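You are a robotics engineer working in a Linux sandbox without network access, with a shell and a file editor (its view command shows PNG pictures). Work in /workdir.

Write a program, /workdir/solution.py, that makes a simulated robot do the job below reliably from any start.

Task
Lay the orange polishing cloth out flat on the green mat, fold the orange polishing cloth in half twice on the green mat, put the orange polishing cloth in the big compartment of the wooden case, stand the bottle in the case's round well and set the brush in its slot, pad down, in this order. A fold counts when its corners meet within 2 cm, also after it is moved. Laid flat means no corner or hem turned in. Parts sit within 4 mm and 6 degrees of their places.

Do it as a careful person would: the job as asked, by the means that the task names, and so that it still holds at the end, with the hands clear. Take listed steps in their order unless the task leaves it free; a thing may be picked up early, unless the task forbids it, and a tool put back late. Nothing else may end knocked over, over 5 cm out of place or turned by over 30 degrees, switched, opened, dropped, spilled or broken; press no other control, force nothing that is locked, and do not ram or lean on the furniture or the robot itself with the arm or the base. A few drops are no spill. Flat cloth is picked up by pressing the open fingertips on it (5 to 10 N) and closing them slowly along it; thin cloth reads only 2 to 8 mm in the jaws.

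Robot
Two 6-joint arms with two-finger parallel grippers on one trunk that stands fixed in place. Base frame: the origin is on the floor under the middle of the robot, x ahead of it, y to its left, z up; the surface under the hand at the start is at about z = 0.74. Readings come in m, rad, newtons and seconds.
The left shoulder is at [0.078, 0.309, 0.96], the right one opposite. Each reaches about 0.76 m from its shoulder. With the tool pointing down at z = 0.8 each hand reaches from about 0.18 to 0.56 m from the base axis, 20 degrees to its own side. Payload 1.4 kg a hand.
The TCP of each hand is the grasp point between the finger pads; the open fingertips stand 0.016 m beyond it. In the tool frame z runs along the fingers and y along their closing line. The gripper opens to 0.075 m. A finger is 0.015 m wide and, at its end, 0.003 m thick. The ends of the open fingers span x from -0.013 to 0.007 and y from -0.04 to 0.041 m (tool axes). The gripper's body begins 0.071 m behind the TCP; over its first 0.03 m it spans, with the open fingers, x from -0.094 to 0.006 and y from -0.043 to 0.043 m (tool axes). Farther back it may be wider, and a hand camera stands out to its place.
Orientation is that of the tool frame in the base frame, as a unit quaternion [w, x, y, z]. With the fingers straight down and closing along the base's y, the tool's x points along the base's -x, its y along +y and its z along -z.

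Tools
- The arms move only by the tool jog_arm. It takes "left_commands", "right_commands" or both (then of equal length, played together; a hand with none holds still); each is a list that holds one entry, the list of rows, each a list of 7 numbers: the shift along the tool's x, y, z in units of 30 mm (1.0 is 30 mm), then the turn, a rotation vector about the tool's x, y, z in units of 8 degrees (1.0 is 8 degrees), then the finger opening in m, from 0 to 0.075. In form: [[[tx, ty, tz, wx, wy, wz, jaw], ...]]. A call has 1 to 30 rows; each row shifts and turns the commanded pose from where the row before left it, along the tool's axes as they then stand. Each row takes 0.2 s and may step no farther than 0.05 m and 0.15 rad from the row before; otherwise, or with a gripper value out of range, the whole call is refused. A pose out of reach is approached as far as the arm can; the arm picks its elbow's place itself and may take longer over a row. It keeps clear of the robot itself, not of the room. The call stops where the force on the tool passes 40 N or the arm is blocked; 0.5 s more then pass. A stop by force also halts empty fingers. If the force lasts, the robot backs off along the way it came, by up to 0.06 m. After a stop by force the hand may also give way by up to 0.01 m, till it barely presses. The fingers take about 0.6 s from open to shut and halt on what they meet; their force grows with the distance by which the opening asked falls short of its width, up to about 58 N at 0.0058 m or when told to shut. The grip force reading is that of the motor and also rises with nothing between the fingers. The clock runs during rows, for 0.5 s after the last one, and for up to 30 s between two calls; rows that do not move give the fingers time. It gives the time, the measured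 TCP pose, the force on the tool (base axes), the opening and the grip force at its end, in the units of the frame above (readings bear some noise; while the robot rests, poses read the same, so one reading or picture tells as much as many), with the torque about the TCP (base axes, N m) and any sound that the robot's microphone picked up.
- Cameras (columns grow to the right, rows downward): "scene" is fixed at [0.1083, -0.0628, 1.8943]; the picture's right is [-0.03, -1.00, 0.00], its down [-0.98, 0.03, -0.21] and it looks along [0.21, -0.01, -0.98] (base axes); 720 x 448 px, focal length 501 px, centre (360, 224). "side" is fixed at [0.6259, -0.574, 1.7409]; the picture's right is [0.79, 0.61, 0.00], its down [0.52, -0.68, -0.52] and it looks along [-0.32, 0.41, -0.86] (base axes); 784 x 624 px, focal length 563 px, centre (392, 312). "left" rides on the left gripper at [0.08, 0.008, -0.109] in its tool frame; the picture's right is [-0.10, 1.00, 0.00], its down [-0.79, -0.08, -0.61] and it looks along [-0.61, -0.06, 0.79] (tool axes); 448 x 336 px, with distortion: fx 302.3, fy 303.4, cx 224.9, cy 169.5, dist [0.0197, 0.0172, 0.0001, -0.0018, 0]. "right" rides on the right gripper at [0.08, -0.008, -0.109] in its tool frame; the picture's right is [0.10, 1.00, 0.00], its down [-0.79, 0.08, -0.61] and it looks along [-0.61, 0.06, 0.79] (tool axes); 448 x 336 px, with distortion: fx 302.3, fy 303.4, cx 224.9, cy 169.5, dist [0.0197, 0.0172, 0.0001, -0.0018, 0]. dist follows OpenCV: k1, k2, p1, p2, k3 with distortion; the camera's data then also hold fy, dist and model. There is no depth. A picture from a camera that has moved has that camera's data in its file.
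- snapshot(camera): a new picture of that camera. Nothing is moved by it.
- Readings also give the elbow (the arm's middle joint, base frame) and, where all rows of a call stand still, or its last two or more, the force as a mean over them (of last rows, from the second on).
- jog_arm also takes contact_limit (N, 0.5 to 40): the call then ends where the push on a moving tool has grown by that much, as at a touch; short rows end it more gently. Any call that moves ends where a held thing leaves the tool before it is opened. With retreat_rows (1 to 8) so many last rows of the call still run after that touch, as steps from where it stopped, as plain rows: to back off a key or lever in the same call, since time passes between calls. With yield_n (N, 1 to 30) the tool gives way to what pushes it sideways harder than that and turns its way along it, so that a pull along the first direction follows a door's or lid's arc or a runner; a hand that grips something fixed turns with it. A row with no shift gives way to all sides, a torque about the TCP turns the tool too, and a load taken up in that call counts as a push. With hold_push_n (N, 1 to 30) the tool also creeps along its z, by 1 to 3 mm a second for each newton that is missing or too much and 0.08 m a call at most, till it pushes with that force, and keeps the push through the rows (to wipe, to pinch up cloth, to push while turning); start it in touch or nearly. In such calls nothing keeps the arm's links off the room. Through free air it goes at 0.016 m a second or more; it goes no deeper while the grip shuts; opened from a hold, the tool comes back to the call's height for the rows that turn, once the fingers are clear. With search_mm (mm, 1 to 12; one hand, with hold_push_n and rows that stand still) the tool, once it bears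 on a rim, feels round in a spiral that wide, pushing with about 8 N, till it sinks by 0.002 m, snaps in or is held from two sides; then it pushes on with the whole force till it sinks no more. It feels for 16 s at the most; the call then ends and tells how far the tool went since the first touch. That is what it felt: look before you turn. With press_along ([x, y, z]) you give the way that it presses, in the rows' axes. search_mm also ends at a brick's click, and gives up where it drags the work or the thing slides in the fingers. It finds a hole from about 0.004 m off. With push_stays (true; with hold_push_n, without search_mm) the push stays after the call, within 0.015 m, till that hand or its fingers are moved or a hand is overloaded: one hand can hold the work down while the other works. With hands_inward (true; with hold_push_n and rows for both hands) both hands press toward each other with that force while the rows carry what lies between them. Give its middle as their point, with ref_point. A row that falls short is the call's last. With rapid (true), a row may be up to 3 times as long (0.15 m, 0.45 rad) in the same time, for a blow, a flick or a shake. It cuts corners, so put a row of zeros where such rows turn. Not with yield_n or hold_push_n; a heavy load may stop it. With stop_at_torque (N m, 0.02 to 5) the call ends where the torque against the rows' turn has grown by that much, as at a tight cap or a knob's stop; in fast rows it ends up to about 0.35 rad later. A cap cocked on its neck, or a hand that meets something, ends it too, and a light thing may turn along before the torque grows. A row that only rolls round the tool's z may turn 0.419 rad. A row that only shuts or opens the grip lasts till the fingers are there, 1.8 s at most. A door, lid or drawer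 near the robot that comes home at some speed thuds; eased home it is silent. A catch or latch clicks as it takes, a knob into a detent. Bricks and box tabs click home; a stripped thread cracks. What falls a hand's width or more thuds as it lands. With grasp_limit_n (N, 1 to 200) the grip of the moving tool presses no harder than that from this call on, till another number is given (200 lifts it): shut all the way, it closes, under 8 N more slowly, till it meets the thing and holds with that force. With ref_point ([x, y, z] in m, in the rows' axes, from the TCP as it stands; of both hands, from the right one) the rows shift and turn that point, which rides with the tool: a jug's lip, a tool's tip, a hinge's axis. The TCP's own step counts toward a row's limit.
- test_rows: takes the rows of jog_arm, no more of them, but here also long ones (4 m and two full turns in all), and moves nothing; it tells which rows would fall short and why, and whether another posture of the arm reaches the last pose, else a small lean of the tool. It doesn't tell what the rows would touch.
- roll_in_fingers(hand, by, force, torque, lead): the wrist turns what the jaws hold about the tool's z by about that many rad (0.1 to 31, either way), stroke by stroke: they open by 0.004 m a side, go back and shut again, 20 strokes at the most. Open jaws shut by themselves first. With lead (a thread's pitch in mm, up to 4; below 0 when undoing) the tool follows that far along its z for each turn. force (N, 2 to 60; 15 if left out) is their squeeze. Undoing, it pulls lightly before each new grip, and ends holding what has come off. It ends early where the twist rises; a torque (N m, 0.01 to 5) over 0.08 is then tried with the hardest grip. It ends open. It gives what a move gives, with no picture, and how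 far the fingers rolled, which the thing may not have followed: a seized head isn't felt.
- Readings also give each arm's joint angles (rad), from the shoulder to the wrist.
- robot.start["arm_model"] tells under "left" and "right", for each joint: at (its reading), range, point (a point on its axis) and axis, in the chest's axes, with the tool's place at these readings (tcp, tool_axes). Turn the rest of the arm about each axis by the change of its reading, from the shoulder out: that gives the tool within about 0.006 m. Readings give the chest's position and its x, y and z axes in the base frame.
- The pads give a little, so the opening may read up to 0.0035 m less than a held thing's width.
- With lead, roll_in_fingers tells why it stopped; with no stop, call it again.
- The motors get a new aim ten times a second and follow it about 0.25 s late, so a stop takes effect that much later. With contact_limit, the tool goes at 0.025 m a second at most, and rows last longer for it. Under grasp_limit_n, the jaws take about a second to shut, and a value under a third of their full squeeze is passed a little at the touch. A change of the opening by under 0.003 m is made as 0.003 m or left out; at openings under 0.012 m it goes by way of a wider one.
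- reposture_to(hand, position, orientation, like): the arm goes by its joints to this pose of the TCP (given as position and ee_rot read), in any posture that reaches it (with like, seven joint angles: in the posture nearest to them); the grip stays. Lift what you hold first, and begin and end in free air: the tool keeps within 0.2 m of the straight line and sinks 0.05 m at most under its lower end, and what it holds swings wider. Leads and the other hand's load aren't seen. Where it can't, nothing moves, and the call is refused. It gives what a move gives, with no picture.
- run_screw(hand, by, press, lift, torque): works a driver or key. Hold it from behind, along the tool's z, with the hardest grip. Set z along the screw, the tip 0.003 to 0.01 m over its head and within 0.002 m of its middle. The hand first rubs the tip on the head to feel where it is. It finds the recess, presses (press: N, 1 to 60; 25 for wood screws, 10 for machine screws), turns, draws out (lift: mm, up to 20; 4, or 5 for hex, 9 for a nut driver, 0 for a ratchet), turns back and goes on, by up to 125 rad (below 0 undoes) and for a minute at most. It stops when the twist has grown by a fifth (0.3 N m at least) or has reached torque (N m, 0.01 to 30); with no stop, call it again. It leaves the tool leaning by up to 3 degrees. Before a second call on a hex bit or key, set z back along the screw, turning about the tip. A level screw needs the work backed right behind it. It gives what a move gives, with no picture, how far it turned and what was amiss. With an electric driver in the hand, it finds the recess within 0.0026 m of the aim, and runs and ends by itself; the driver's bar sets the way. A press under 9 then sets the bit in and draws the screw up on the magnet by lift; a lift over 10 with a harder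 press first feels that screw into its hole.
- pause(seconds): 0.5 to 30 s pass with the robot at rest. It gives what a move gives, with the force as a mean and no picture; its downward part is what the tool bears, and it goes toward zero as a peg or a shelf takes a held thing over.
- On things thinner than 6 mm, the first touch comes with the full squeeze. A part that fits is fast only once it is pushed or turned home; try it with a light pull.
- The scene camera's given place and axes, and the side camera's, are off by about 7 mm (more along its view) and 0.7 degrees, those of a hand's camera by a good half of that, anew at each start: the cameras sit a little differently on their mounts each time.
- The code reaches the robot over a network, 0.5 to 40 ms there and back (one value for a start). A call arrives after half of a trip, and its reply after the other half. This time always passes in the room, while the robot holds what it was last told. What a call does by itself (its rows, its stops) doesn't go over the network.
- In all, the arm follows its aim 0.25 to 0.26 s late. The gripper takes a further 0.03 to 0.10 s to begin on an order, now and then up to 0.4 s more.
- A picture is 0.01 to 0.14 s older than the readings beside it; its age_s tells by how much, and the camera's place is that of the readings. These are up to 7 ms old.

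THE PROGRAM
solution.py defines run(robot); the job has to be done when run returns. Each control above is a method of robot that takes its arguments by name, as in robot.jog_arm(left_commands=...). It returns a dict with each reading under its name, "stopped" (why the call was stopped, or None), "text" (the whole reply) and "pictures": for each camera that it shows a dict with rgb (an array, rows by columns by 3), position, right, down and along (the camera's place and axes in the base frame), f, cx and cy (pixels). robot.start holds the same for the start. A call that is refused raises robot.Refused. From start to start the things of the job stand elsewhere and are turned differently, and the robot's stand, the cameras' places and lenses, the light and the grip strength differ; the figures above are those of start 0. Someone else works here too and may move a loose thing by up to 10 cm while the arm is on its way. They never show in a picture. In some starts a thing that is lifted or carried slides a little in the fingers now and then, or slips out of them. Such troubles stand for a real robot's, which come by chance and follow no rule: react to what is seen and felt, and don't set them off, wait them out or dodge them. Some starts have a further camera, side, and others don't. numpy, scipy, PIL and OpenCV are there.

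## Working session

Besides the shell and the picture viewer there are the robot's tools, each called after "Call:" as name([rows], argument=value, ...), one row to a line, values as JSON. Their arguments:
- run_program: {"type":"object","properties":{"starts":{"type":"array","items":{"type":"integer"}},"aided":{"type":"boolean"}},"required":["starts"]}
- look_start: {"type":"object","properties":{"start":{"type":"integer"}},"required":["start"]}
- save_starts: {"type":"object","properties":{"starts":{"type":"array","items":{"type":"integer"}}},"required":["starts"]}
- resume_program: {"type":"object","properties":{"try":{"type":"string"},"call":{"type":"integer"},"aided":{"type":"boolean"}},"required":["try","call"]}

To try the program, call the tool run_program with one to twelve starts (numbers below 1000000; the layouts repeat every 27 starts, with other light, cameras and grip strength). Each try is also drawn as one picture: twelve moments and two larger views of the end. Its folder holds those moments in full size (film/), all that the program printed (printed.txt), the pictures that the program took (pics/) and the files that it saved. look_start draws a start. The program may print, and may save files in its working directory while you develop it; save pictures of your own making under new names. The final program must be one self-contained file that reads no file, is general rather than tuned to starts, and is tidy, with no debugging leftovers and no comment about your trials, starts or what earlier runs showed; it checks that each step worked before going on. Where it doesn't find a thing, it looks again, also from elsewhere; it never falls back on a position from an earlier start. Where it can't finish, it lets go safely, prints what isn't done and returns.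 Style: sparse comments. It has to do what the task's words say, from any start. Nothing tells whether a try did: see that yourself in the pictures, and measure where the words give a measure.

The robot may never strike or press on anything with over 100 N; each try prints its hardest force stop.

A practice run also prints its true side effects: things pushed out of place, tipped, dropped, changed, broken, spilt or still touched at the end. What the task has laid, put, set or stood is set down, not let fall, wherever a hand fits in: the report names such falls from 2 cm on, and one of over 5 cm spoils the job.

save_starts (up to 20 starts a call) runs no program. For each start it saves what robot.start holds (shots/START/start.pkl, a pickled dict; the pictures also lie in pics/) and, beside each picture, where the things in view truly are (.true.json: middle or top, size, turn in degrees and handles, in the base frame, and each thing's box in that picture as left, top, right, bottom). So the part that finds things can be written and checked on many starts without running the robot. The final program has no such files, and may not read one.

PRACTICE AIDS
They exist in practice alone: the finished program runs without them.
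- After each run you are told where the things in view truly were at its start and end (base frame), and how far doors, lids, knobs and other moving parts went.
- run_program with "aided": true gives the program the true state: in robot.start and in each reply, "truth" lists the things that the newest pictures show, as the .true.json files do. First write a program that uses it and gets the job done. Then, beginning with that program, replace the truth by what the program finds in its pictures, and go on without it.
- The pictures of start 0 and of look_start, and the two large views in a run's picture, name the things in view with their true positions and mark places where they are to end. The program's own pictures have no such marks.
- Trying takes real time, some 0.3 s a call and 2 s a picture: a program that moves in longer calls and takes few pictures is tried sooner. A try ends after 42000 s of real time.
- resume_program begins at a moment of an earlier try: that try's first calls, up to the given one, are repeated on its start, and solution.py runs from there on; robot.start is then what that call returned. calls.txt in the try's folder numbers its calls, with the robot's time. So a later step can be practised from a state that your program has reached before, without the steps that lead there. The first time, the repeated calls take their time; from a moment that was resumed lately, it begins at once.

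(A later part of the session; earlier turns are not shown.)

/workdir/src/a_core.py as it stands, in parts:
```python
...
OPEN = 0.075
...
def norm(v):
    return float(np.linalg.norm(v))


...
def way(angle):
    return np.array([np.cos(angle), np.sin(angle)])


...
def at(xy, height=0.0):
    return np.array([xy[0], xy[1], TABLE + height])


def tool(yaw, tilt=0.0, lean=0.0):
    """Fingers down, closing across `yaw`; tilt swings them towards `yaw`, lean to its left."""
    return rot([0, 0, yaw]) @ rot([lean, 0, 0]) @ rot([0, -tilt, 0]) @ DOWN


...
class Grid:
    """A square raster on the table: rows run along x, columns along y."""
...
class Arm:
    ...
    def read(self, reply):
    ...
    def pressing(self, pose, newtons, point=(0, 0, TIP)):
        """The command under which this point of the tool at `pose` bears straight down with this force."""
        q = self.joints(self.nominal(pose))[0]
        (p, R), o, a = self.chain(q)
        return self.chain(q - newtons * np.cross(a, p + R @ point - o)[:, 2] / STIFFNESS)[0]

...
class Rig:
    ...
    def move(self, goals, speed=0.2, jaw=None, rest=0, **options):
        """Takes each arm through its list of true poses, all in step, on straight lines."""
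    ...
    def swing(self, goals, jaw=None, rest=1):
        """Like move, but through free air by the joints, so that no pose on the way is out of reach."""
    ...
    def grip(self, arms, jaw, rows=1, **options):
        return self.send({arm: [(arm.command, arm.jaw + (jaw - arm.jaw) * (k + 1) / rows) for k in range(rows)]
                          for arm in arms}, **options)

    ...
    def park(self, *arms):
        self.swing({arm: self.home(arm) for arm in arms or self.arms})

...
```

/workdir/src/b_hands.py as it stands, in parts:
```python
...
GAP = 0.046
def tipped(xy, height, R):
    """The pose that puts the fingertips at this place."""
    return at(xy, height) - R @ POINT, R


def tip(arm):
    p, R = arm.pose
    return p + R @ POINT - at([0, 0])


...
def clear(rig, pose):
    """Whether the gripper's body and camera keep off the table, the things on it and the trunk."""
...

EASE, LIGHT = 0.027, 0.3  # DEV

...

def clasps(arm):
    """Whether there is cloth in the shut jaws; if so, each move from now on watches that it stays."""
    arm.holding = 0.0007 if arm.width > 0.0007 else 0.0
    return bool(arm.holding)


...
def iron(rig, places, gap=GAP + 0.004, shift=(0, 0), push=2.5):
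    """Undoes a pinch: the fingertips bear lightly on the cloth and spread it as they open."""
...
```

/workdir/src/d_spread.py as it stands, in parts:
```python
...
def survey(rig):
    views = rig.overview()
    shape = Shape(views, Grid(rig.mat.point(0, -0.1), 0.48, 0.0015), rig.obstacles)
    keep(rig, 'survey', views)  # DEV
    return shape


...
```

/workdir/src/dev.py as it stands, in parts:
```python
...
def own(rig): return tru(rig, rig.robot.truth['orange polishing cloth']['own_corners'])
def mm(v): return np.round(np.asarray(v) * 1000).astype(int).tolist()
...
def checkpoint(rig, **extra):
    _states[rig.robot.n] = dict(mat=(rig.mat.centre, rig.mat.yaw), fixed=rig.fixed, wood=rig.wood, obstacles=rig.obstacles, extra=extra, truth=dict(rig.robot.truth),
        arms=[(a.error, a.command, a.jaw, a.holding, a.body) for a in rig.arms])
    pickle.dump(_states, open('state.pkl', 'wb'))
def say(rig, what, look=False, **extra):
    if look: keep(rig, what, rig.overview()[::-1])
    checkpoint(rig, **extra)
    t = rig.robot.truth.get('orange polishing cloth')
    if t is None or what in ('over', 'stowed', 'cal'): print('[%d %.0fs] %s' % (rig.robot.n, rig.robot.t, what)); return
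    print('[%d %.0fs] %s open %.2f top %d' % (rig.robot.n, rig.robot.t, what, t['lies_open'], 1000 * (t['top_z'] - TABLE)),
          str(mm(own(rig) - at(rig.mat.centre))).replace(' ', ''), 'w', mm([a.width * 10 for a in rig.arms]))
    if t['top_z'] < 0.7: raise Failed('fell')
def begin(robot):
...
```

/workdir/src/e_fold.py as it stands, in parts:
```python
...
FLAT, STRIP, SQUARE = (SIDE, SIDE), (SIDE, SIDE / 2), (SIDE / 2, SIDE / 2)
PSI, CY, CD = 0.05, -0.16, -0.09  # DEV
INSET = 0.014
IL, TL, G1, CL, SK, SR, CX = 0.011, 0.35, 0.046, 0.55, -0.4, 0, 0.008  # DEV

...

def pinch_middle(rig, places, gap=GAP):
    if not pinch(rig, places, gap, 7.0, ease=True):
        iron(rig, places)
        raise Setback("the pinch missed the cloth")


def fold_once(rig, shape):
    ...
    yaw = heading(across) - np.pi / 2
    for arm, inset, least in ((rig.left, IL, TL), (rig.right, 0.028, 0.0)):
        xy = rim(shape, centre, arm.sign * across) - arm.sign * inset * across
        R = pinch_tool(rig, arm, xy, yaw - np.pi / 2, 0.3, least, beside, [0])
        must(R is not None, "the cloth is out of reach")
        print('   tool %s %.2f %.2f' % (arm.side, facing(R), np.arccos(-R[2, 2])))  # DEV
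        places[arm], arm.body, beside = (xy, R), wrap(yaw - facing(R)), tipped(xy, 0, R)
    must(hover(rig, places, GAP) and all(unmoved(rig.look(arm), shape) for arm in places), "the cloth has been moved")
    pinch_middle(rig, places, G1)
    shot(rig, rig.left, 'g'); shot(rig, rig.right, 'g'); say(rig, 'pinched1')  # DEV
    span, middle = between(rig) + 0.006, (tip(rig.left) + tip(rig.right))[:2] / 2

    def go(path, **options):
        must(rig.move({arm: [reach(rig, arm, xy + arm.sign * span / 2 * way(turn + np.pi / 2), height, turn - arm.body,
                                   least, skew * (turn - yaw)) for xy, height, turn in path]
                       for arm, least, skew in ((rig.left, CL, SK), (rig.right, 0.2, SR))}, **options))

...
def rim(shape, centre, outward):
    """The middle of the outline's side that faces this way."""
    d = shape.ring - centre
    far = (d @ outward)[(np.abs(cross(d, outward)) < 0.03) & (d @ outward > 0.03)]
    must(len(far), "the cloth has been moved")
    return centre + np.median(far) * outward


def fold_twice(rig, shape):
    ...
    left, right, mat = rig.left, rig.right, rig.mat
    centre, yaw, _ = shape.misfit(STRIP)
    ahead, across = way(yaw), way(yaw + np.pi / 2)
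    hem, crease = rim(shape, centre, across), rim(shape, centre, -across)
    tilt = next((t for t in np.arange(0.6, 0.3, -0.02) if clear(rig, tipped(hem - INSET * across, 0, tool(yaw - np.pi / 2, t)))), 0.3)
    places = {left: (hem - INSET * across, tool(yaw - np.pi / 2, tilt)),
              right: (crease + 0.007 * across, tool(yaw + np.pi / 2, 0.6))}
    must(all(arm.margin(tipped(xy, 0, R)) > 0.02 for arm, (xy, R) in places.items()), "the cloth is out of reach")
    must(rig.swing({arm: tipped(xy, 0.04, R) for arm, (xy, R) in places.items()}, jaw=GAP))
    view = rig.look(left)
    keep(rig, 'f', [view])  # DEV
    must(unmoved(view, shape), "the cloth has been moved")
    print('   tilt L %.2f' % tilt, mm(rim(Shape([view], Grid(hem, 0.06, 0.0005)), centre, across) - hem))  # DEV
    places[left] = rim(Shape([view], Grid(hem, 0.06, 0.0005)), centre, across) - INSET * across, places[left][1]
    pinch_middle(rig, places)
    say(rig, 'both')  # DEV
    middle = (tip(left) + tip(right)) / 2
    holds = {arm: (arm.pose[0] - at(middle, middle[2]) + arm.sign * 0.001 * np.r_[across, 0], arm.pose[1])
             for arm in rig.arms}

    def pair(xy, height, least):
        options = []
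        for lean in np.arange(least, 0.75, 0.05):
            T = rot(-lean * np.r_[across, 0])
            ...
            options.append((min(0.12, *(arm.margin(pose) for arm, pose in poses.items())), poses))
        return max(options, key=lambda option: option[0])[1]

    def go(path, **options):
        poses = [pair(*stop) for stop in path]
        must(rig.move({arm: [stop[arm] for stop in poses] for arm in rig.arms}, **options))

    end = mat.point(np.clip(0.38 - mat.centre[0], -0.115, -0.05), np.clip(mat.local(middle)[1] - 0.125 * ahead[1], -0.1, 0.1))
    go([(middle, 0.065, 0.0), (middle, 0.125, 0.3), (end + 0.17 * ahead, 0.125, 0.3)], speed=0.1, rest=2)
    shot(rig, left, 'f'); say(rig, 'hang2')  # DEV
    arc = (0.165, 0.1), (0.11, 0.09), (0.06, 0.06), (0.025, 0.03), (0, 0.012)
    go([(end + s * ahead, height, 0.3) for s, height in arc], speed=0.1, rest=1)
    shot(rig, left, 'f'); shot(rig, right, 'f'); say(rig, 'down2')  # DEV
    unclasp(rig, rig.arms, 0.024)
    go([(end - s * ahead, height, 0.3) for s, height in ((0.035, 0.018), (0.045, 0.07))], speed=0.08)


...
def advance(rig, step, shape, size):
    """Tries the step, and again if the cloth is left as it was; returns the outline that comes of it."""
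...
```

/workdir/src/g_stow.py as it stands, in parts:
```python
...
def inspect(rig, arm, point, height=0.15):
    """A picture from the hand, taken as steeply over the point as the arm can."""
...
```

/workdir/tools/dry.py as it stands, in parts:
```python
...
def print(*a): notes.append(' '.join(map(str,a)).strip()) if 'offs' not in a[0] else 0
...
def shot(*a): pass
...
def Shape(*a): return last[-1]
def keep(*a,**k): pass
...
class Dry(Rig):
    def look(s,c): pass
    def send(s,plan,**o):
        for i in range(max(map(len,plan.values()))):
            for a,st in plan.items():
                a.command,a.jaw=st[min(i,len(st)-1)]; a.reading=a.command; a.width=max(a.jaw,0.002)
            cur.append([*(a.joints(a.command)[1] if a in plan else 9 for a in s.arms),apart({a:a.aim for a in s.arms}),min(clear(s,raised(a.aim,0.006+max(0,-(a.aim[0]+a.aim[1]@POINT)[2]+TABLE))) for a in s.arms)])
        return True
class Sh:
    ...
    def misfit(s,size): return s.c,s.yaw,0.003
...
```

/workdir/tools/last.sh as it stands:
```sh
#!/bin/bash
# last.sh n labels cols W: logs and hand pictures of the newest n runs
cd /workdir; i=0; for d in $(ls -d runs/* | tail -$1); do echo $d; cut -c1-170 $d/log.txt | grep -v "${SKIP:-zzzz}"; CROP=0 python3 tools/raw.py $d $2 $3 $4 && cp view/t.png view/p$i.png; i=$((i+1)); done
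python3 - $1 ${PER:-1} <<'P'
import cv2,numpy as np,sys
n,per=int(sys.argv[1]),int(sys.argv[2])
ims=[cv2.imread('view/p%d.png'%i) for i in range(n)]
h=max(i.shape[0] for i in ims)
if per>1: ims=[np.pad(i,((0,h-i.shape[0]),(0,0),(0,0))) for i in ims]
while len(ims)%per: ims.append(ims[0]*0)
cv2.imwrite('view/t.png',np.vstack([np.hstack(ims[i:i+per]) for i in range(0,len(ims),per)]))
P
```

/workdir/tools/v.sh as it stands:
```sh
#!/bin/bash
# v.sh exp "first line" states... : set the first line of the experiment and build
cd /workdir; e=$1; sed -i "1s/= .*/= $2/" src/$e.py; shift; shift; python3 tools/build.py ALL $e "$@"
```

View /workdir/view/t.png

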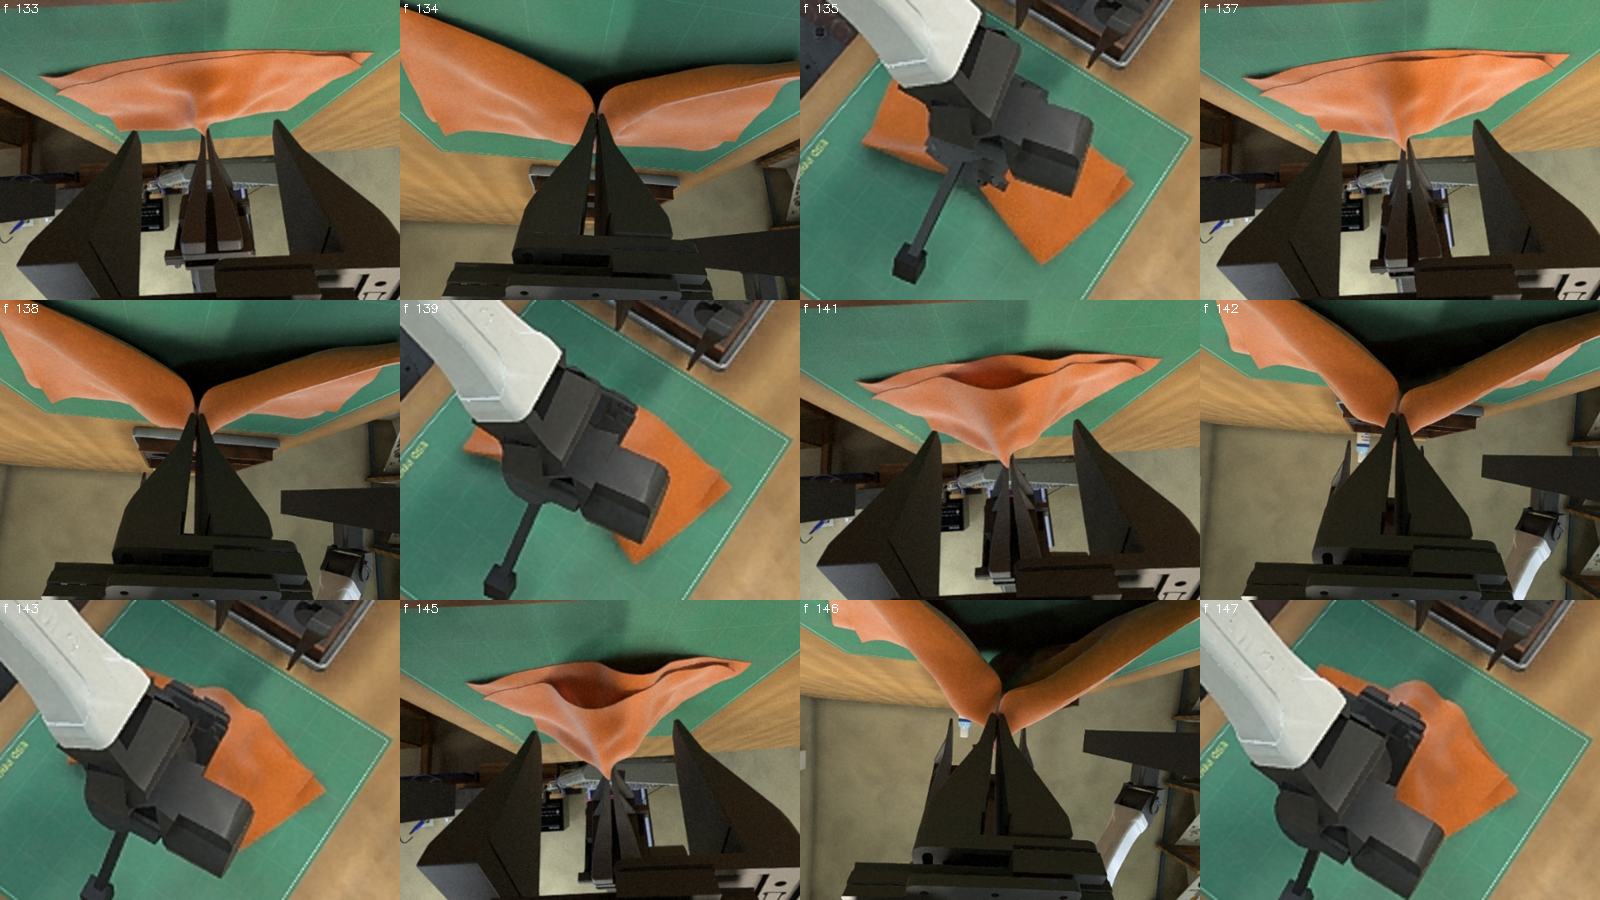

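```bash
cd /workdir && CROP=0 python3 tools/raw.py runs/063_start0 f 5 330; cp view/t.png view/a.png; CROP=0 python3 tools/raw.py runs/055_start17 f 5 330; python3 -c "
import cv2,numpy as np
cv2.imwrite('view/t.png',np.vstack([cv2.imread('view/a.png'),cv2.imread('view/t.png')]))"
```

```text
(no output)
```

View /workdir/view/t.png

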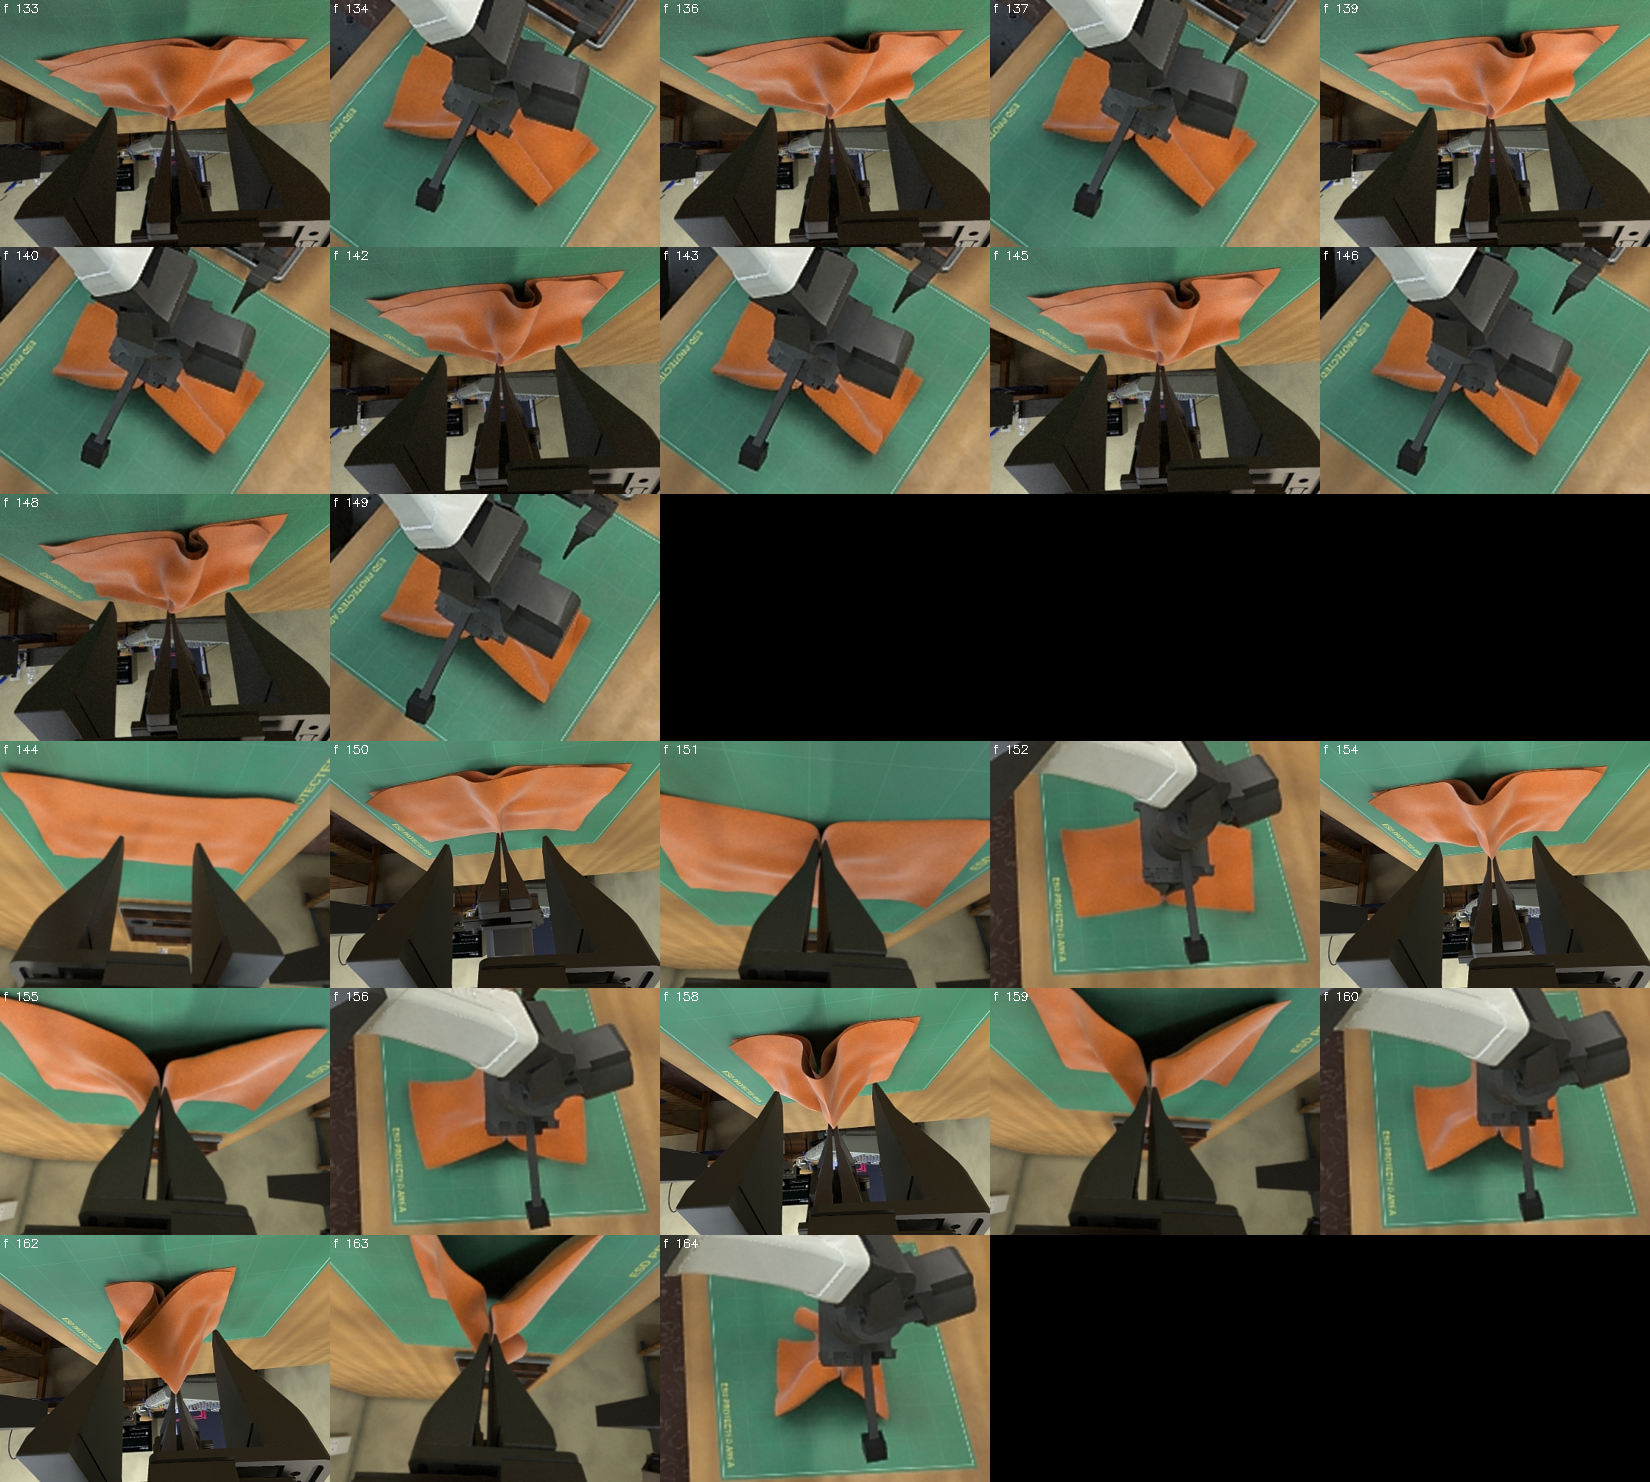

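```bash
cd /workdir && cat > src/exp52.py <<'E'
TRIALS = [(7, 0.0, 0.014)]
def main(robot):
    global LIMIT
    LIMIT = 3000
    rig = begin(robot)
    left, right, mat = rig.left, rig.right, rig.mat
    for push, drag, inset in TRIALS:
        rig.park()
        shape = survey(rig)
        centre, yaw, mis = shape.misfit(STRIP)
        ahead, across = way(yaw), way(yaw + np.pi / 2)
        hem, crease = rim(shape, centre, across), rim(shape, centre, -across) + 0.007 * across
        t = next((t for t in np.arange(0.6, 0.0, -0.02) if clear(rig, tipped(hem - inset * across, 0, tool(yaw - np.pi / 2, t)))), 0.3)
        RL, RR = tool(yaw - np.pi / 2, t), tool(yaw + np.pi / 2, 0.6)
        rig.swing({left: tipped(hem - 0.005 * across, 0.04, RL), right: tipped(crease, 0.04, RR)}, jaw=GAP)
        spot = rim(Shape([rig.look(left)], Grid(hem, 0.06, 0.0005)), centre, across) - inset * across
        c0 = own(rig); order = np.lexsort((c0[:, 2], c0[:, :2] @ ahead > centre @ ahead))
        def moved(): return mm((own(rig) - c0)[order, :2] @ ahead)
        print('push', push, 'drag', drag, 'inset', inset, 'misfit', mm(mis), 'corners', mm(c0[order] - at(centre)))
        places = {left: (spot, RL), right: (crease, RR)}
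        rig.move({arm: [tipped(xy, h, R) for h in (0.03, 0.008)] for arm, (xy, R) in places.items()}, speed=0.12)
        rig.send({arm: [(arm.pressing(tipped(xy, 0, R), f * (push if arm is left else 7)), GAP) for f in (0, .3, .7, 1)] for arm, (xy, R) in places.items()})
        out = [moved()]
        for jaw in np.linspace(GAP, 0, 8)[1:]:
            rig.send({arm: [(arm.command, jaw)] for arm in places})
            out.append(moved() + mm([left.width, tip(left)[2]]))
            if 0.01 < jaw < 0.03: shot(rig, left, 'f')
        shot(rig, left, 'f')
        rig.move({arm: tipped(xy, 0.05, R) for arm, (xy, R) in places.items()}, speed=0.08)
        shot(rig, left, 'f'); shot(rig, right, 'f')
        print('  ', str(out).replace(' ', ''), 'lift', moved(), 'w', mm([left.width * 10, right.width * 10]))
        iron(rig, places, push=push)
E
tools/v.sh exp52 "[(7, 0.0, 0.014)]" @runs/088_start11:163 @runs/089_start8:172 @runs/090_start14:186 @runs/077_start0:120 @runs/072_start17:136; cat tools/build.py | head -30
```

```text
import sys,pickle,base64,glob
# build.py part part ... [@run:n ...]
res=[];parts=[]
for a in sys.argv[1:]:
    if a[0]=='@':
        d,n=a[1:].split(':');n=int(n)
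        res.append((n,pickle.load(open(f'/workdir/runs/{d}/state.pkl','rb'))[n]))
    else: parts+=('a_core b_hands c_see d_spread e_fold f_things g_stow dev'.split() if a=='ALL' else [a])
s=''.join(open(f'/workdir/src/{p}.py').read() for p in parts)
if 'dev' in parts: s+='\nRESUME = '+(repr(base64.b64encode(pickle.dumps(res))) if res else 'None')+'\n'
compile(s,'solution.py','exec')
open('/workdir/solution.py','w').write(s)Traceback (most recent call last):
  File "/workdir/tools/build.py", line 7, in <module>
    res.append((n,pickle.load(open(f'/workdir/runs/{d}/state.pkl','rb'))[n]))
                              ~~~~^^^^^^^^^^^^^^^^^^^^^^^^^^^^^^^^^^^^^
FileNotFoundError: [Errno 2] No such file or directory: '/workdir/runs/runs/088_start11/state.pkl'
```

```bash
cd /workdir && echo "@088_start11:163 @089_start8:172 @090_start14:186 @077_start0:120 @072_start17:136" > tools/strip.txt; tools/v.sh exp52 "[(7, 0.0, 0.014), (3, 0, 0.014), (15, 0, 0.014)]" $(cat tools/strip.txt); head -3 runs/088_start11/calls.txt | cut -c1-150
```

```text
1 2.0 s jog_arm
2 2.0 s snapshot
3 2.0 s snapshot
```

Call:
resume_program(try="088_start11", call=163, aided=true)

```text
start 11: the program ran to its end; ended at 356 s after 75 calls; force stops 0; side effects: none; picture: runs/091_start11/film.png
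truly, at the start (base frame, m): orange polishing cloth middle [0.415, -0.523, 0.706], its own corners [[0.407, -0.431, 0.752], [0.432, -0.469, 0.741], [0.438, -0.526, 0.598], [0.376, -0.551, 0.62]], 15% lying open; green mat top [0.475, -0.105, 0.74], turned -90.0 degrees; big compartment of the wooden case top [0.435, 0.248, 0.75], turned -90.0 degrees; cleaner bottle middle [0.444, 0.488, 0.789], turned -121.0 degrees; record brush middle [0.399, 0.382, 0.76], turned -81.0 degrees; cleaning job tray middle [0.435, 0.26, 0.747], turned -90.0 degrees; wooden case middle [0.435, 0.218, 0.758], turned -90.0 degrees
truly, at the end (base frame, m): orange polishing cloth middle [0.436, -0.099, 0.747], its own corners [[0.56, -0.06, 0.749], [0.347, -0.053, 0.743], [0.319, -0.041, 0.743], [0.538, -0.044, 0.741]], 42% lying open; green mat top [0.475, -0.105, 0.74], turned -90.0 degrees; big compartment of the wooden case top [0.435, 0.248, 0.75], turned -90.0 degrees; cleaner bottle middle [0.444, 0.488, 0.789], turned -121.0 degrees; record brush middle [0.399, 0.382, 0.76], turned -81.0 degrees; wooden case middle [0.435, 0.218, 0.758], turned -90.0 degrees; cleaning job tray middle [0.435, 0.26, 0.747], turned -90.0 degrees
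truly, parts that move: channel one fader slides from 0 (shut) to 70 (open) mm: 0 at the start, 0 to 0 on the way, 0 at the end; channel two fader slides from 0 (shut) to 70 (open) mm: 8 at the start, 8 to 8 on the way, 8 at the end; channel three fader slides from 0 (shut) to 70 (open) mm: 4 at the start, 4 to 4 on the way, 4 at the end
```

```bash
cd /workdir && d=$(ls -d runs/* | tail -1); cat $d/log.txt; CROP=0 python3 tools/raw.py $d f 6 300
```

```text
push 7 drag 0.0 inset 0.014 misfit 4 corners [[-128, 58, 1], [-133, 51, 1], [117, 71, 2], [124, 67, 9]]
   [[0,0,0,0],[4,3,-3,-2,40,2],[8,6,-1,-6,33,2],[9,8,-2,-9,27,2],[14,12,-4,-15,20,2],[20,16,-10,-16,13,2],[33,20,-11,-18,5,2],[42,21,-12,-19,2,2]] lift [55, 36, -36, -44] w [22, 19]
push 3 drag 0 inset 0.014 misfit 27 corners [[-94, 68, 1], [-105, 65, 2], [101, 58, 2], [114, 38, 13]]
   ! stopped 203 stopped in row 1 (right hand): the held thing left the tool; the commanded pose is now the measured one
   [[-1,-1,0,1],[-1,-1,-5,-2,39,3],[3,-1,-8,-4,31,3],[3,-2,-10,-6,26,3],[7,-3,-12,-7,20,3],[11,-2,-13,-7,13,3],[18,0,-11,-7,6,3],[18,2,-11,-7,3,3]] lift [24, 13, -23, -22] w [26, 19]
push 15 drag 0 inset 0.014 misfit 29 corners [[-88, 63, 1], [-110, 50, 5], [71, 72, 2], [105, 54, 13]]
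   ! stopped 224 stopped in row 1 (left hand): the held thing left the tool; the commanded pose is now the measured one
   ! stopped 229 stopped in row 1 (left hand): the held thing left the tool; the commanded pose is now the measured one
   [[-1,-1,0,0],[3,2,-6,-2,38,1],[6,4,-9,-2,31,0],[9,6,-11,-3,25,0],[11,8,-8,4,18,0],[13,10,-10,3,13,0],[25,12,-7,6,7,0],[28,14,-6,1,3,0]] lift [22, 20, -7, -15] w [26, 22]
```

View /workdir/view/t.png

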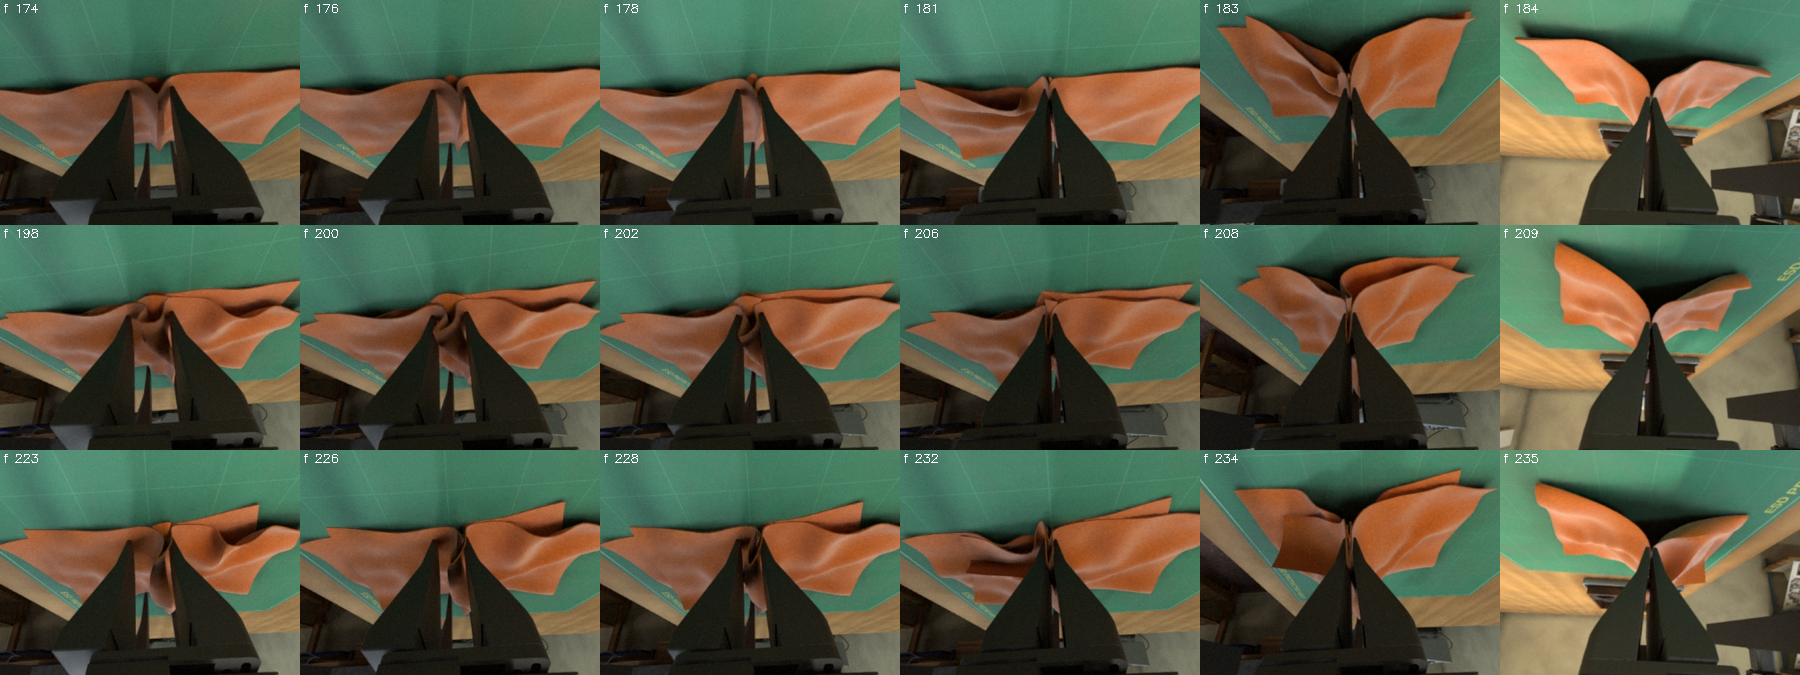

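```bash
cd /workdir && python3 - <<'P'
import re
s=open('src/b_hands.py').read()
a=s.index("EASE, LIGHT = ");b=s.index("def clasps")
s=s[:a]+'''LIGHT = 0.3  # DEV


def pinch(rig, places, gap=GAP, push=6.0, floor=0.0, ease=0.0):
    """Each arm presses its open fingertips on the cloth at its (xy, orientation) and shuts them.
    At the opening `ease` they stop pressing: the ridge then stands, and stays in their middle."""
    def bear(steps):
        rig.send({arm: [(arm.pressing(tipped(xy, floor, R), force), jaw) for force, jaw in steps]
                  for arm, (xy, R) in places.items()})
        offs.append([mm(tip(a) - [*xy, 0]) for a, (xy, R) in places.items()] + [mm((own(rig) - c0)[:, 0])])  # DEV

    offs, c0 = [], own(rig)  # DEV
    down = {arm: [tipped(xy, floor + h, R) for h in (0.03, 0.008)] for arm, (xy, R) in places.items()}
    if not rig.move(down, speed=0.12, jaw=gap):
        return False
    bear([(force, gap) for force in np.linspace(0, push, 4)])
    if ease:
        bear([(push, jaw) for jaw in np.linspace(gap, ease, int((gap - ease) / 0.005) + 1)[1:]] + [(LIGHT, ease)] * 3)
        shot(rig, rig.left, 'f')  # DEV
        bear([(LIGHT, jaw) for jaw in np.linspace(ease, 0, 5)[1:]])
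        print('   offs', str(offs).replace(' ', ''))  # DEV
    else:
        rig.grip(list(places), 0, 4)
    rig.move({arm: tipped(xy, floor + 0.015, R) for arm, (xy, R) in places.items()}, speed=0.1)
    return all([clasps(arm) for arm in places])


'''+s[b:]
open('src/b_hands.py','w').write(s)
s=open('src/e_fold.py').read()
s=s.replace('''def pinch_middle(rig, places, gap=GAP):
    if not pinch(rig, places, gap, 7.0, ease=True):
        iron(rig, places)''','''def pinch_middle(rig, places, gap, ease):
    if not pinch(rig, places, gap, PUSH, ease=ease):
        iron(rig, places, min(gap + 0.004, OPEN))''')
s=s.replace("pinch_middle(rig, places, G1)","pinch_middle(rig, places, G1, G1 - 0.027)")
s=s.replace("    pinch_middle(rig, places)\n    say(rig, 'both')","    pinch_middle(rig, places, G2, E2)\n    shot(rig, left, 'f'); say(rig, 'both')")
s=s.replace("INSET = 0.014\n","INSET, G2, E2, PUSH = 0.014, 0.074, 0.018, 7.0  # DEV\n")
s=s.replace("for arm, (xy, R) in places.items()}, jaw=GAP))\n    view","for arm, (xy, R) in places.items()}, jaw=G2))\n    view")
s=s.replace('''    go([(middle, 0.065, 0.0), (middle, 0.125, 0.3), (end + 0.17 * ahead, 0.125, 0.3)], speed=0.1, rest=2)''','''    top = 0.125 - 0.015 * (G2 > 0.06)
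    go([(middle, 0.065, 0.0), (middle, top, 0.3), (end + 0.17 * ahead, top, 0.3)], speed=0.1, rest=2)''')
s=s.replace("arc = (0.165, 0.1), (0.11, 0.09), (0.06, 0.06), (0.025, 0.03), (0, 0.012)","arc = (0.165, top - 0.025), (0.11, top - 0.035), (0.06, 0.055), (0.025, 0.03), (0, 0.012)")
open('src/e_fold.py','w').write(s)
P
cat > src/exp53.py <<'E'
INSET, G2, E2, PUSH = 0.014, 0.074, 0.018, 7.0
def spreadof(rig):
    c = own(rig); return mm(np.linalg.norm(c[:, None] - c, axis=2).max())
def main(robot):
    global LIMIT
    LIMIT = 3000
    rig = begin(robot)
    rig.park()
    shape = survey(rig)
    say(rig, 'start')
    shape = advance(rig, fold_twice, shape, STRIP)
    keep(rig, 'f', [inspect(rig, rig.left, at(shape.centre), 0.17)]); rig.park(); say(rig, 'SPREAD %d' % spreadof(rig))
E
tools/v.sh exp53 "0.014, 0.074, 0.018, 7.0" $(cat tools/strip.txt)
```

```text
(no output)
```

Call:
resume_program(try="088_start11", call=163, aided=true)

```text
start 11: the program ran to its end; ended at 309 s after 27 calls; force stops 0; side effects: none; picture: runs/092_start11/film.png
truly, at the start (base frame, m): orange polishing cloth middle [0.415, -0.523, 0.706], its own corners [[0.407, -0.431, 0.752], [0.432, -0.469, 0.741], [0.438, -0.526, 0.598], [0.376, -0.551, 0.62]], 15% lying open; green mat top [0.475, -0.105, 0.74], turned -90.0 degrees; big compartment of the wooden case top [0.435, 0.248, 0.75], turned -90.0 degrees; cleaner bottle middle [0.444, 0.488, 0.789], turned -121.0 degrees; record brush middle [0.399, 0.382, 0.76], turned -81.0 degrees; cleaning job tray middle [0.435, 0.26, 0.747], turned -90.0 degrees; wooden case middle [0.435, 0.218, 0.758], turned -90.0 degrees
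truly, at the end (base frame, m): orange polishing cloth middle [0.409, -0.104, 0.745], its own corners [[0.46, -0.038, 0.753], [0.447, -0.031, 0.741], [0.49, -0.063, 0.741], [0.459, -0.037, 0.743]], 28% lying open; green mat top [0.475, -0.105, 0.74], turned -90.0 degrees; big compartment of the wooden case top [0.435, 0.248, 0.75], turned -90.0 degrees; cleaner bottle middle [0.444, 0.488, 0.789], turned -121.0 degrees; record brush middle [0.399, 0.382, 0.76], turned -81.0 degrees; cleaning job tray middle [0.435, 0.26, 0.747], turned -90.0 degrees; wooden case middle [0.435, 0.218, 0.758], turned -90.0 degrees; channel one fader middle [0.434, -0.747, 0.789], slid to 0.0 (shut 0.0, open 0.07); channel two fader middle [0.431, -0.778, 0.789], slid to 0.008 (shut 0.0, open 0.07)
truly, parts that move: channel one fader slides from 0 (shut) to 70 (open) mm: 0 at the start, 0 to 0 on the way, 0 at the end; channel two fader slides from 0 (shut) to 70 (open) mm: 8 at the start, 8 to 8 on the way, 8 at the end; channel three fader slides from 0 (shut) to 70 (open) mm: 4 at the start, 4 to 4 on the way, 4 at the end
```

Call:
resume_program(try="089_start8", call=172, aided=true)

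```text
start 8: the program ran to its end; ended at 345 s after 27 calls; force stops 0; side effects: none; picture: runs/093_start8/film.png
truly, at the start (base frame, m): orange polishing cloth middle [0.462, -0.385, 0.754], its own corners [[0.44, -0.281, 0.741], [0.469, -0.356, 0.741], [0.56, -0.476, 0.741], [0.374, -0.395, 0.741]], 35% lying open; green mat top [0.425, -0.055, 0.74], turned -90.0 degrees; big compartment of the wooden case top [0.385, 0.298, 0.75], turned -90.0 degrees; cleaner bottle middle [0.453, 0.543, 0.789], turned -13.0 degrees; record brush middle [0.349, 0.432, 0.76], turned -81.0 degrees; cleaning job tray middle [0.385, 0.31, 0.747], turned -90.0 degrees; wooden case middle [0.385, 0.268, 0.758], turned -90.0 degrees
truly, at the end (base frame, m): orange polishing cloth middle [0.413, -0.083, 0.747], its own corners [[0.468, -0.044, 0.741], [0.46, -0.027, 0.741], [0.471, -0.027, 0.742], [0.475, -0.026, 0.741]], 25% lying open; green mat top [0.425, -0.055, 0.74], turned -90.0 degrees; big compartment of the wooden case top [0.385, 0.298, 0.75], turned -90.0 degrees; cleaner bottle middle [0.453, 0.543, 0.789], turned -13.0 degrees; record brush middle [0.349, 0.432, 0.76], turned -81.0 degrees; cleaning job tray middle [0.385, 0.31, 0.747], turned -90.0 degrees; wooden case middle [0.385, 0.268, 0.758], turned -90.0 degrees; channel one fader middle [0.384, -0.697, 0.789], slid to 0.0 (shut 0.0, open 0.07); channel two fader middle [0.381, -0.728, 0.789], slid to 0.008 (shut 0.0, open 0.07); channel three fader middle [0.366, -0.755, 0.789], slid to 0.004 (shut 0.0, open 0.07); channel four fader middle [0.351, -0.781, 0.789], slid to 0.0 (shut 0.0, open 0.07); channel five fader middle [0.347, -0.812, 0.789], slid to 0.008 (shut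 0.0, open 0.07)
truly, parts that move: channel one fader slides from 0 (shut) to 70 (open) mm: 0 at the start, 0 to 0 on the way, 0 at the end; channel two fader slides from 0 (shut) to 70 (open) mm: 8 at the start, 8 to 8 on the way, 8 at the end; channel three fader slides from 0 (shut) to 70 (open) mm: 4 at the start, 4 to 4 on the way, 4 at the end; channel four fader slides from 0 (shut) to 70 (open) mm: 0 at the start, 0 to 0 on the way, 0 at the end; channel five fader slides from 0 (shut) to 70 (open) mm: 8 at the start, 8 to 8 on the way, 8 at the end
```

```bash
cd /workdir && sed -i 's/cut -c1-170/cut -c1-200/' tools/last.sh; SKIP='unmoved\|tool\|extents' tools/last.sh 2 f 7 270
```

```text
runs/092_start11
[166 266s] start open 0.50 top 13 [[118,73,9],[-134,64,1],[-139,57,1],[111,77,2]] w [234, 234]
   tilt L 0.44 [0, 0]
   offs [[[-2,2,2],[2,-5,1],[0,0,0,0]],[[0,0,4],[2,-2,3],[-26,19,15,-26]],[[1,-1,3],[2,-1,2],[-33,27,13,-29]]]
[175 285s] both open 0.40 top 42 [[82,72,8],[-109,57,1],[-126,42,4],[79,73,2]] w [29, 26]
[177 289s] hang2 open 0.09 top 140 [[88,66,22],[51,66,17],[37,41,1],[69,66,16]] w [29, 26]
[180 292s] down2 open 0.24 top 44 [[-13,67,13],[-28,74,1],[15,42,1],[-17,68,3]] w [29, 26]
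[187 301s] fold_twice [98, 107, 18] open 0.28 top 26 [[-15,67,13],[-28,74,1],[15,42,1],[-16,68,3]] w [240, 237]
[190 309s] SPREAD 54 open 0.28 top 26 [[-15,67,13],[-28,74,1],[15,42,1],[-16,68,3]] w [240, 237]
runs/093_start8
[175 298s] start open 0.51 top 14 [[-116,29,1],[-110,31,4],[141,41,1],[138,43,1]] w [254, 251]
   tilt L 0.60 [0, 1]
   offs [[[0,3,1],[-1,-3,0],[0,0,-1,0]],[[0,-1,5],[1,1,2],[13,26,-26,-20]],[[0,0,4],[1,1,2],[11,30,-33,-27]]]
[184 320s] both open 0.40 top 43 [[-106,18,1],[-80,34,1],[105,42,2],[108,45,1]] w [25, 15]
[186 323s] hang2 open 0.10 top 141 [[88,20,1],[111,36,16],[121,36,23],[119,39,17]] w [25, 15]
[189 327s] down2 open 0.22 top 43 [[43,12,1],[35,28,1],[46,28,2],[50,29,1]] w [25, 15]
[196 336s] fold_twice [102, 127, 12] open 0.25 top 33 [[43,11,1],[35,28,1],[46,28,2],[50,29,1]] w [236, 236]
[199 345s] SPREAD 19 open 0.25 top 33 [[43,11,1],[35,28,1],[46,28,2],[50,29,1]] w [236, 236]
```

View /workdir/view/t.png

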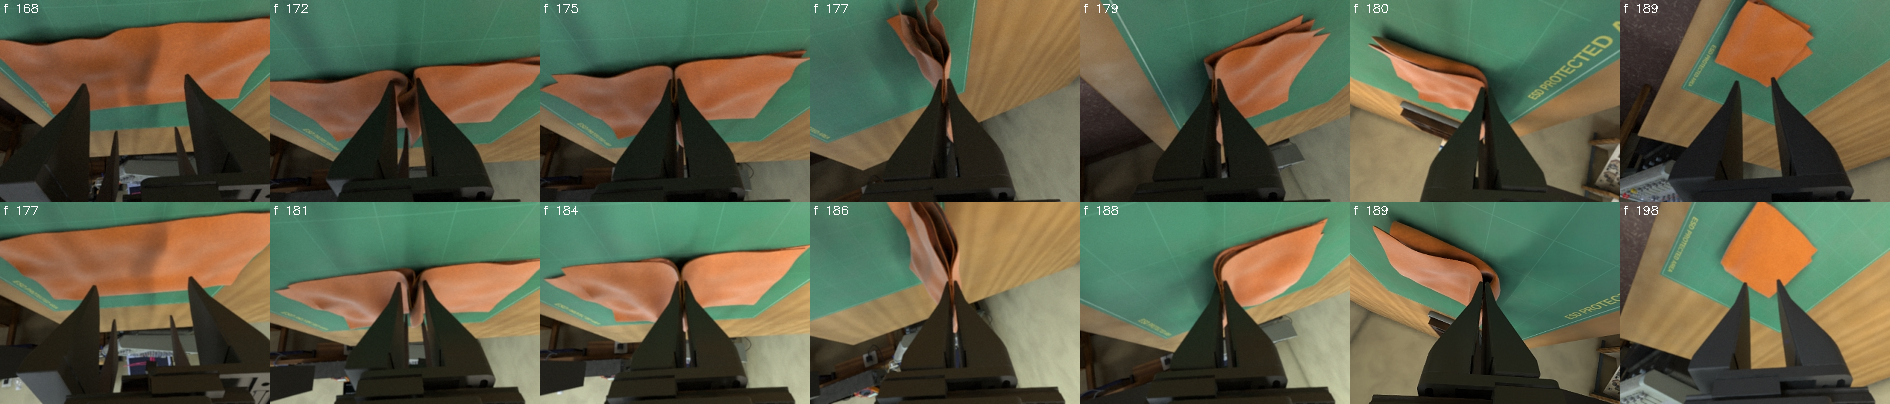

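```bash
cd /workdir && cat > src/exp54.py <<'E'
IN, GL, EL, H, DRAG, HL = 0.014, 0.074, 0.050, 0.06, 0.0, 0.02
def main(robot):
    global LIMIT
    LIMIT = 3000
    rig = begin(robot)
    left, right, mat = rig.left, rig.right, rig.mat
    rig.park()
    shape = survey(rig)
    centre, yaw, mis = shape.misfit(STRIP)
    ahead, across = way(yaw), way(yaw + np.pi / 2)
    hem, crease = rim(shape, centre, across), rim(shape, centre, -across) + 0.007 * across
    t = next((t for t in np.arange(0.6, 0.0, -0.02) if clear(rig, tipped(hem - IN * across, 0, tool(yaw - np.pi / 2, t)))), 0.3)
    RL, RR = tool(yaw - np.pi / 2, t), tool(yaw + np.pi / 2, 0.6)
    rig.swing({left: tipped(hem - 0.005 * across, 0.04, RL), right: tipped(crease, 0.04, RR)}, jaw=GAP)
    spot = rim(Shape([rig.look(left)], Grid(hem, 0.06, 0.0005)), centre, across) - IN * across
    c0 = own(rig); order = np.lexsort((c0[:, 2], c0[:, :2] @ ahead > centre @ ahead))
    print('corners', mm(c0[order] - at(centre)))
    def look(s): shot(rig, left, 'f'); checkpoint(rig); print('  [%d] %-8s' % (rig.robot.n, s), str(mm((own(rig) - c0)[order, :2])).replace(' ', ''), 'w', mm([left.width * 10, right.width * 10]))
    places = {left: (spot, RL), right: (crease, RR)}
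    rig.move({arm: [tipped(xy, h, R) for h in (0.03, 0.012)] for arm, (xy, R) in places.items()}, speed=0.12)
    rig.grip([left], GL)
    def bear(**steps):
        rig.send({arm: [(arm.pressing(tipped(xy, 0, R), f), jaw) for f, jaw in steps[arm.side]] for arm, (xy, R) in places.items()})
    bear(left=[(f, GL) for f in (0, 3, 6, 9)], right=[(f, GAP) for f in (0, 2, 5, 7)])
    bear(left=[(9, j) for j in np.linspace(GL, EL, 7)[1:]], right=[(7, j) for j in np.linspace(GAP, 0.014, 7)[1:]] + [(0.3, 0.014)] * 3 + [(0.3, 0.007), (0.3, 0)])
    look('begun')
    rig.move({left: tipped(spot, HL, RL), right: tipped(crease, HL, RR)}, speed=0.08)
    rig.grip([left], OPEN)
    look('eased')
    for k in (0.65, 1):
        rig.move({left: tipped(spot - k * DRAG * across, HL, RL), right: tipped(crease - k * DRAG * across, k * H, RR)}, speed=0.08)
        look('lift')
    rig.grip([left], 0, 10)
    look('shut')
    rig.move({left: tipped(spot - DRAG * across, 0.11, RL), right: tipped(crease - (DRAG + 0.004) * across, 0.125, RR)}, speed=0.08, rest=2)
    look('hang'); say(rig, 'hang')
E
tools/v.sh exp54 "0.014, 0.074, 0.050, 0.06, 0.0, 0.02" $(cat tools/strip.txt)
```

```text
(no output)
```

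Call:
resume_program(try="088_start11", call=163, aided=true)

```text
start 11: the program ran to its end; ended at 288 s after 21 calls; force stops 0; side effects: care cloth is still touched; picture: runs/094_start11/film.png
truly, at the start (base frame, m): orange polishing cloth middle [0.415, -0.523, 0.706], its own corners [[0.407, -0.431, 0.752], [0.432, -0.469, 0.741], [0.438, -0.526, 0.598], [0.376, -0.551, 0.62]], 15% lying open; green mat top [0.475, -0.105, 0.74], turned -90.0 degrees; big compartment of the wooden case top [0.435, 0.248, 0.75], turned -90.0 degrees; cleaner bottle middle [0.444, 0.488, 0.789], turned -121.0 degrees; record brush middle [0.399, 0.382, 0.76], turned -81.0 degrees; cleaning job tray middle [0.435, 0.26, 0.747], turned -90.0 degrees; wooden case middle [0.435, 0.218, 0.758], turned -90.0 degrees
truly, at the end (base frame, m): orange polishing cloth middle [0.464, -0.098, 0.813], its own corners [[0.504, -0.045, 0.768], [0.47, -0.058, 0.757], [0.474, -0.053, 0.746], [0.481, -0.053, 0.75]], 9% lying open; green mat top [0.475, -0.105, 0.74], turned -90.0 degrees; big compartment of the wooden case top [0.435, 0.248, 0.75], turned -90.0 degrees; cleaner bottle middle [0.444, 0.488, 0.789], turned -121.0 degrees; record brush middle [0.399, 0.382, 0.76], turned -81.0 degrees; wooden case middle [0.435, 0.218, 0.758], turned -90.0 degrees; cleaning job tray middle [0.435, 0.26, 0.747], turned -90.0 degrees
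truly, parts that move: channel one fader slides from 0 (shut) to 70 (open) mm: 0 at the start, 0 to 0 on the way, 0 at the end; channel two fader slides from 0 (shut) to 70 (open) mm: 8 at the start, 8 to 8 on the way, 8 at the end; channel three fader slides from 0 (shut) to 70 (open) mm: 4 at the start, 4 to 4 on the way, 4 at the end
```

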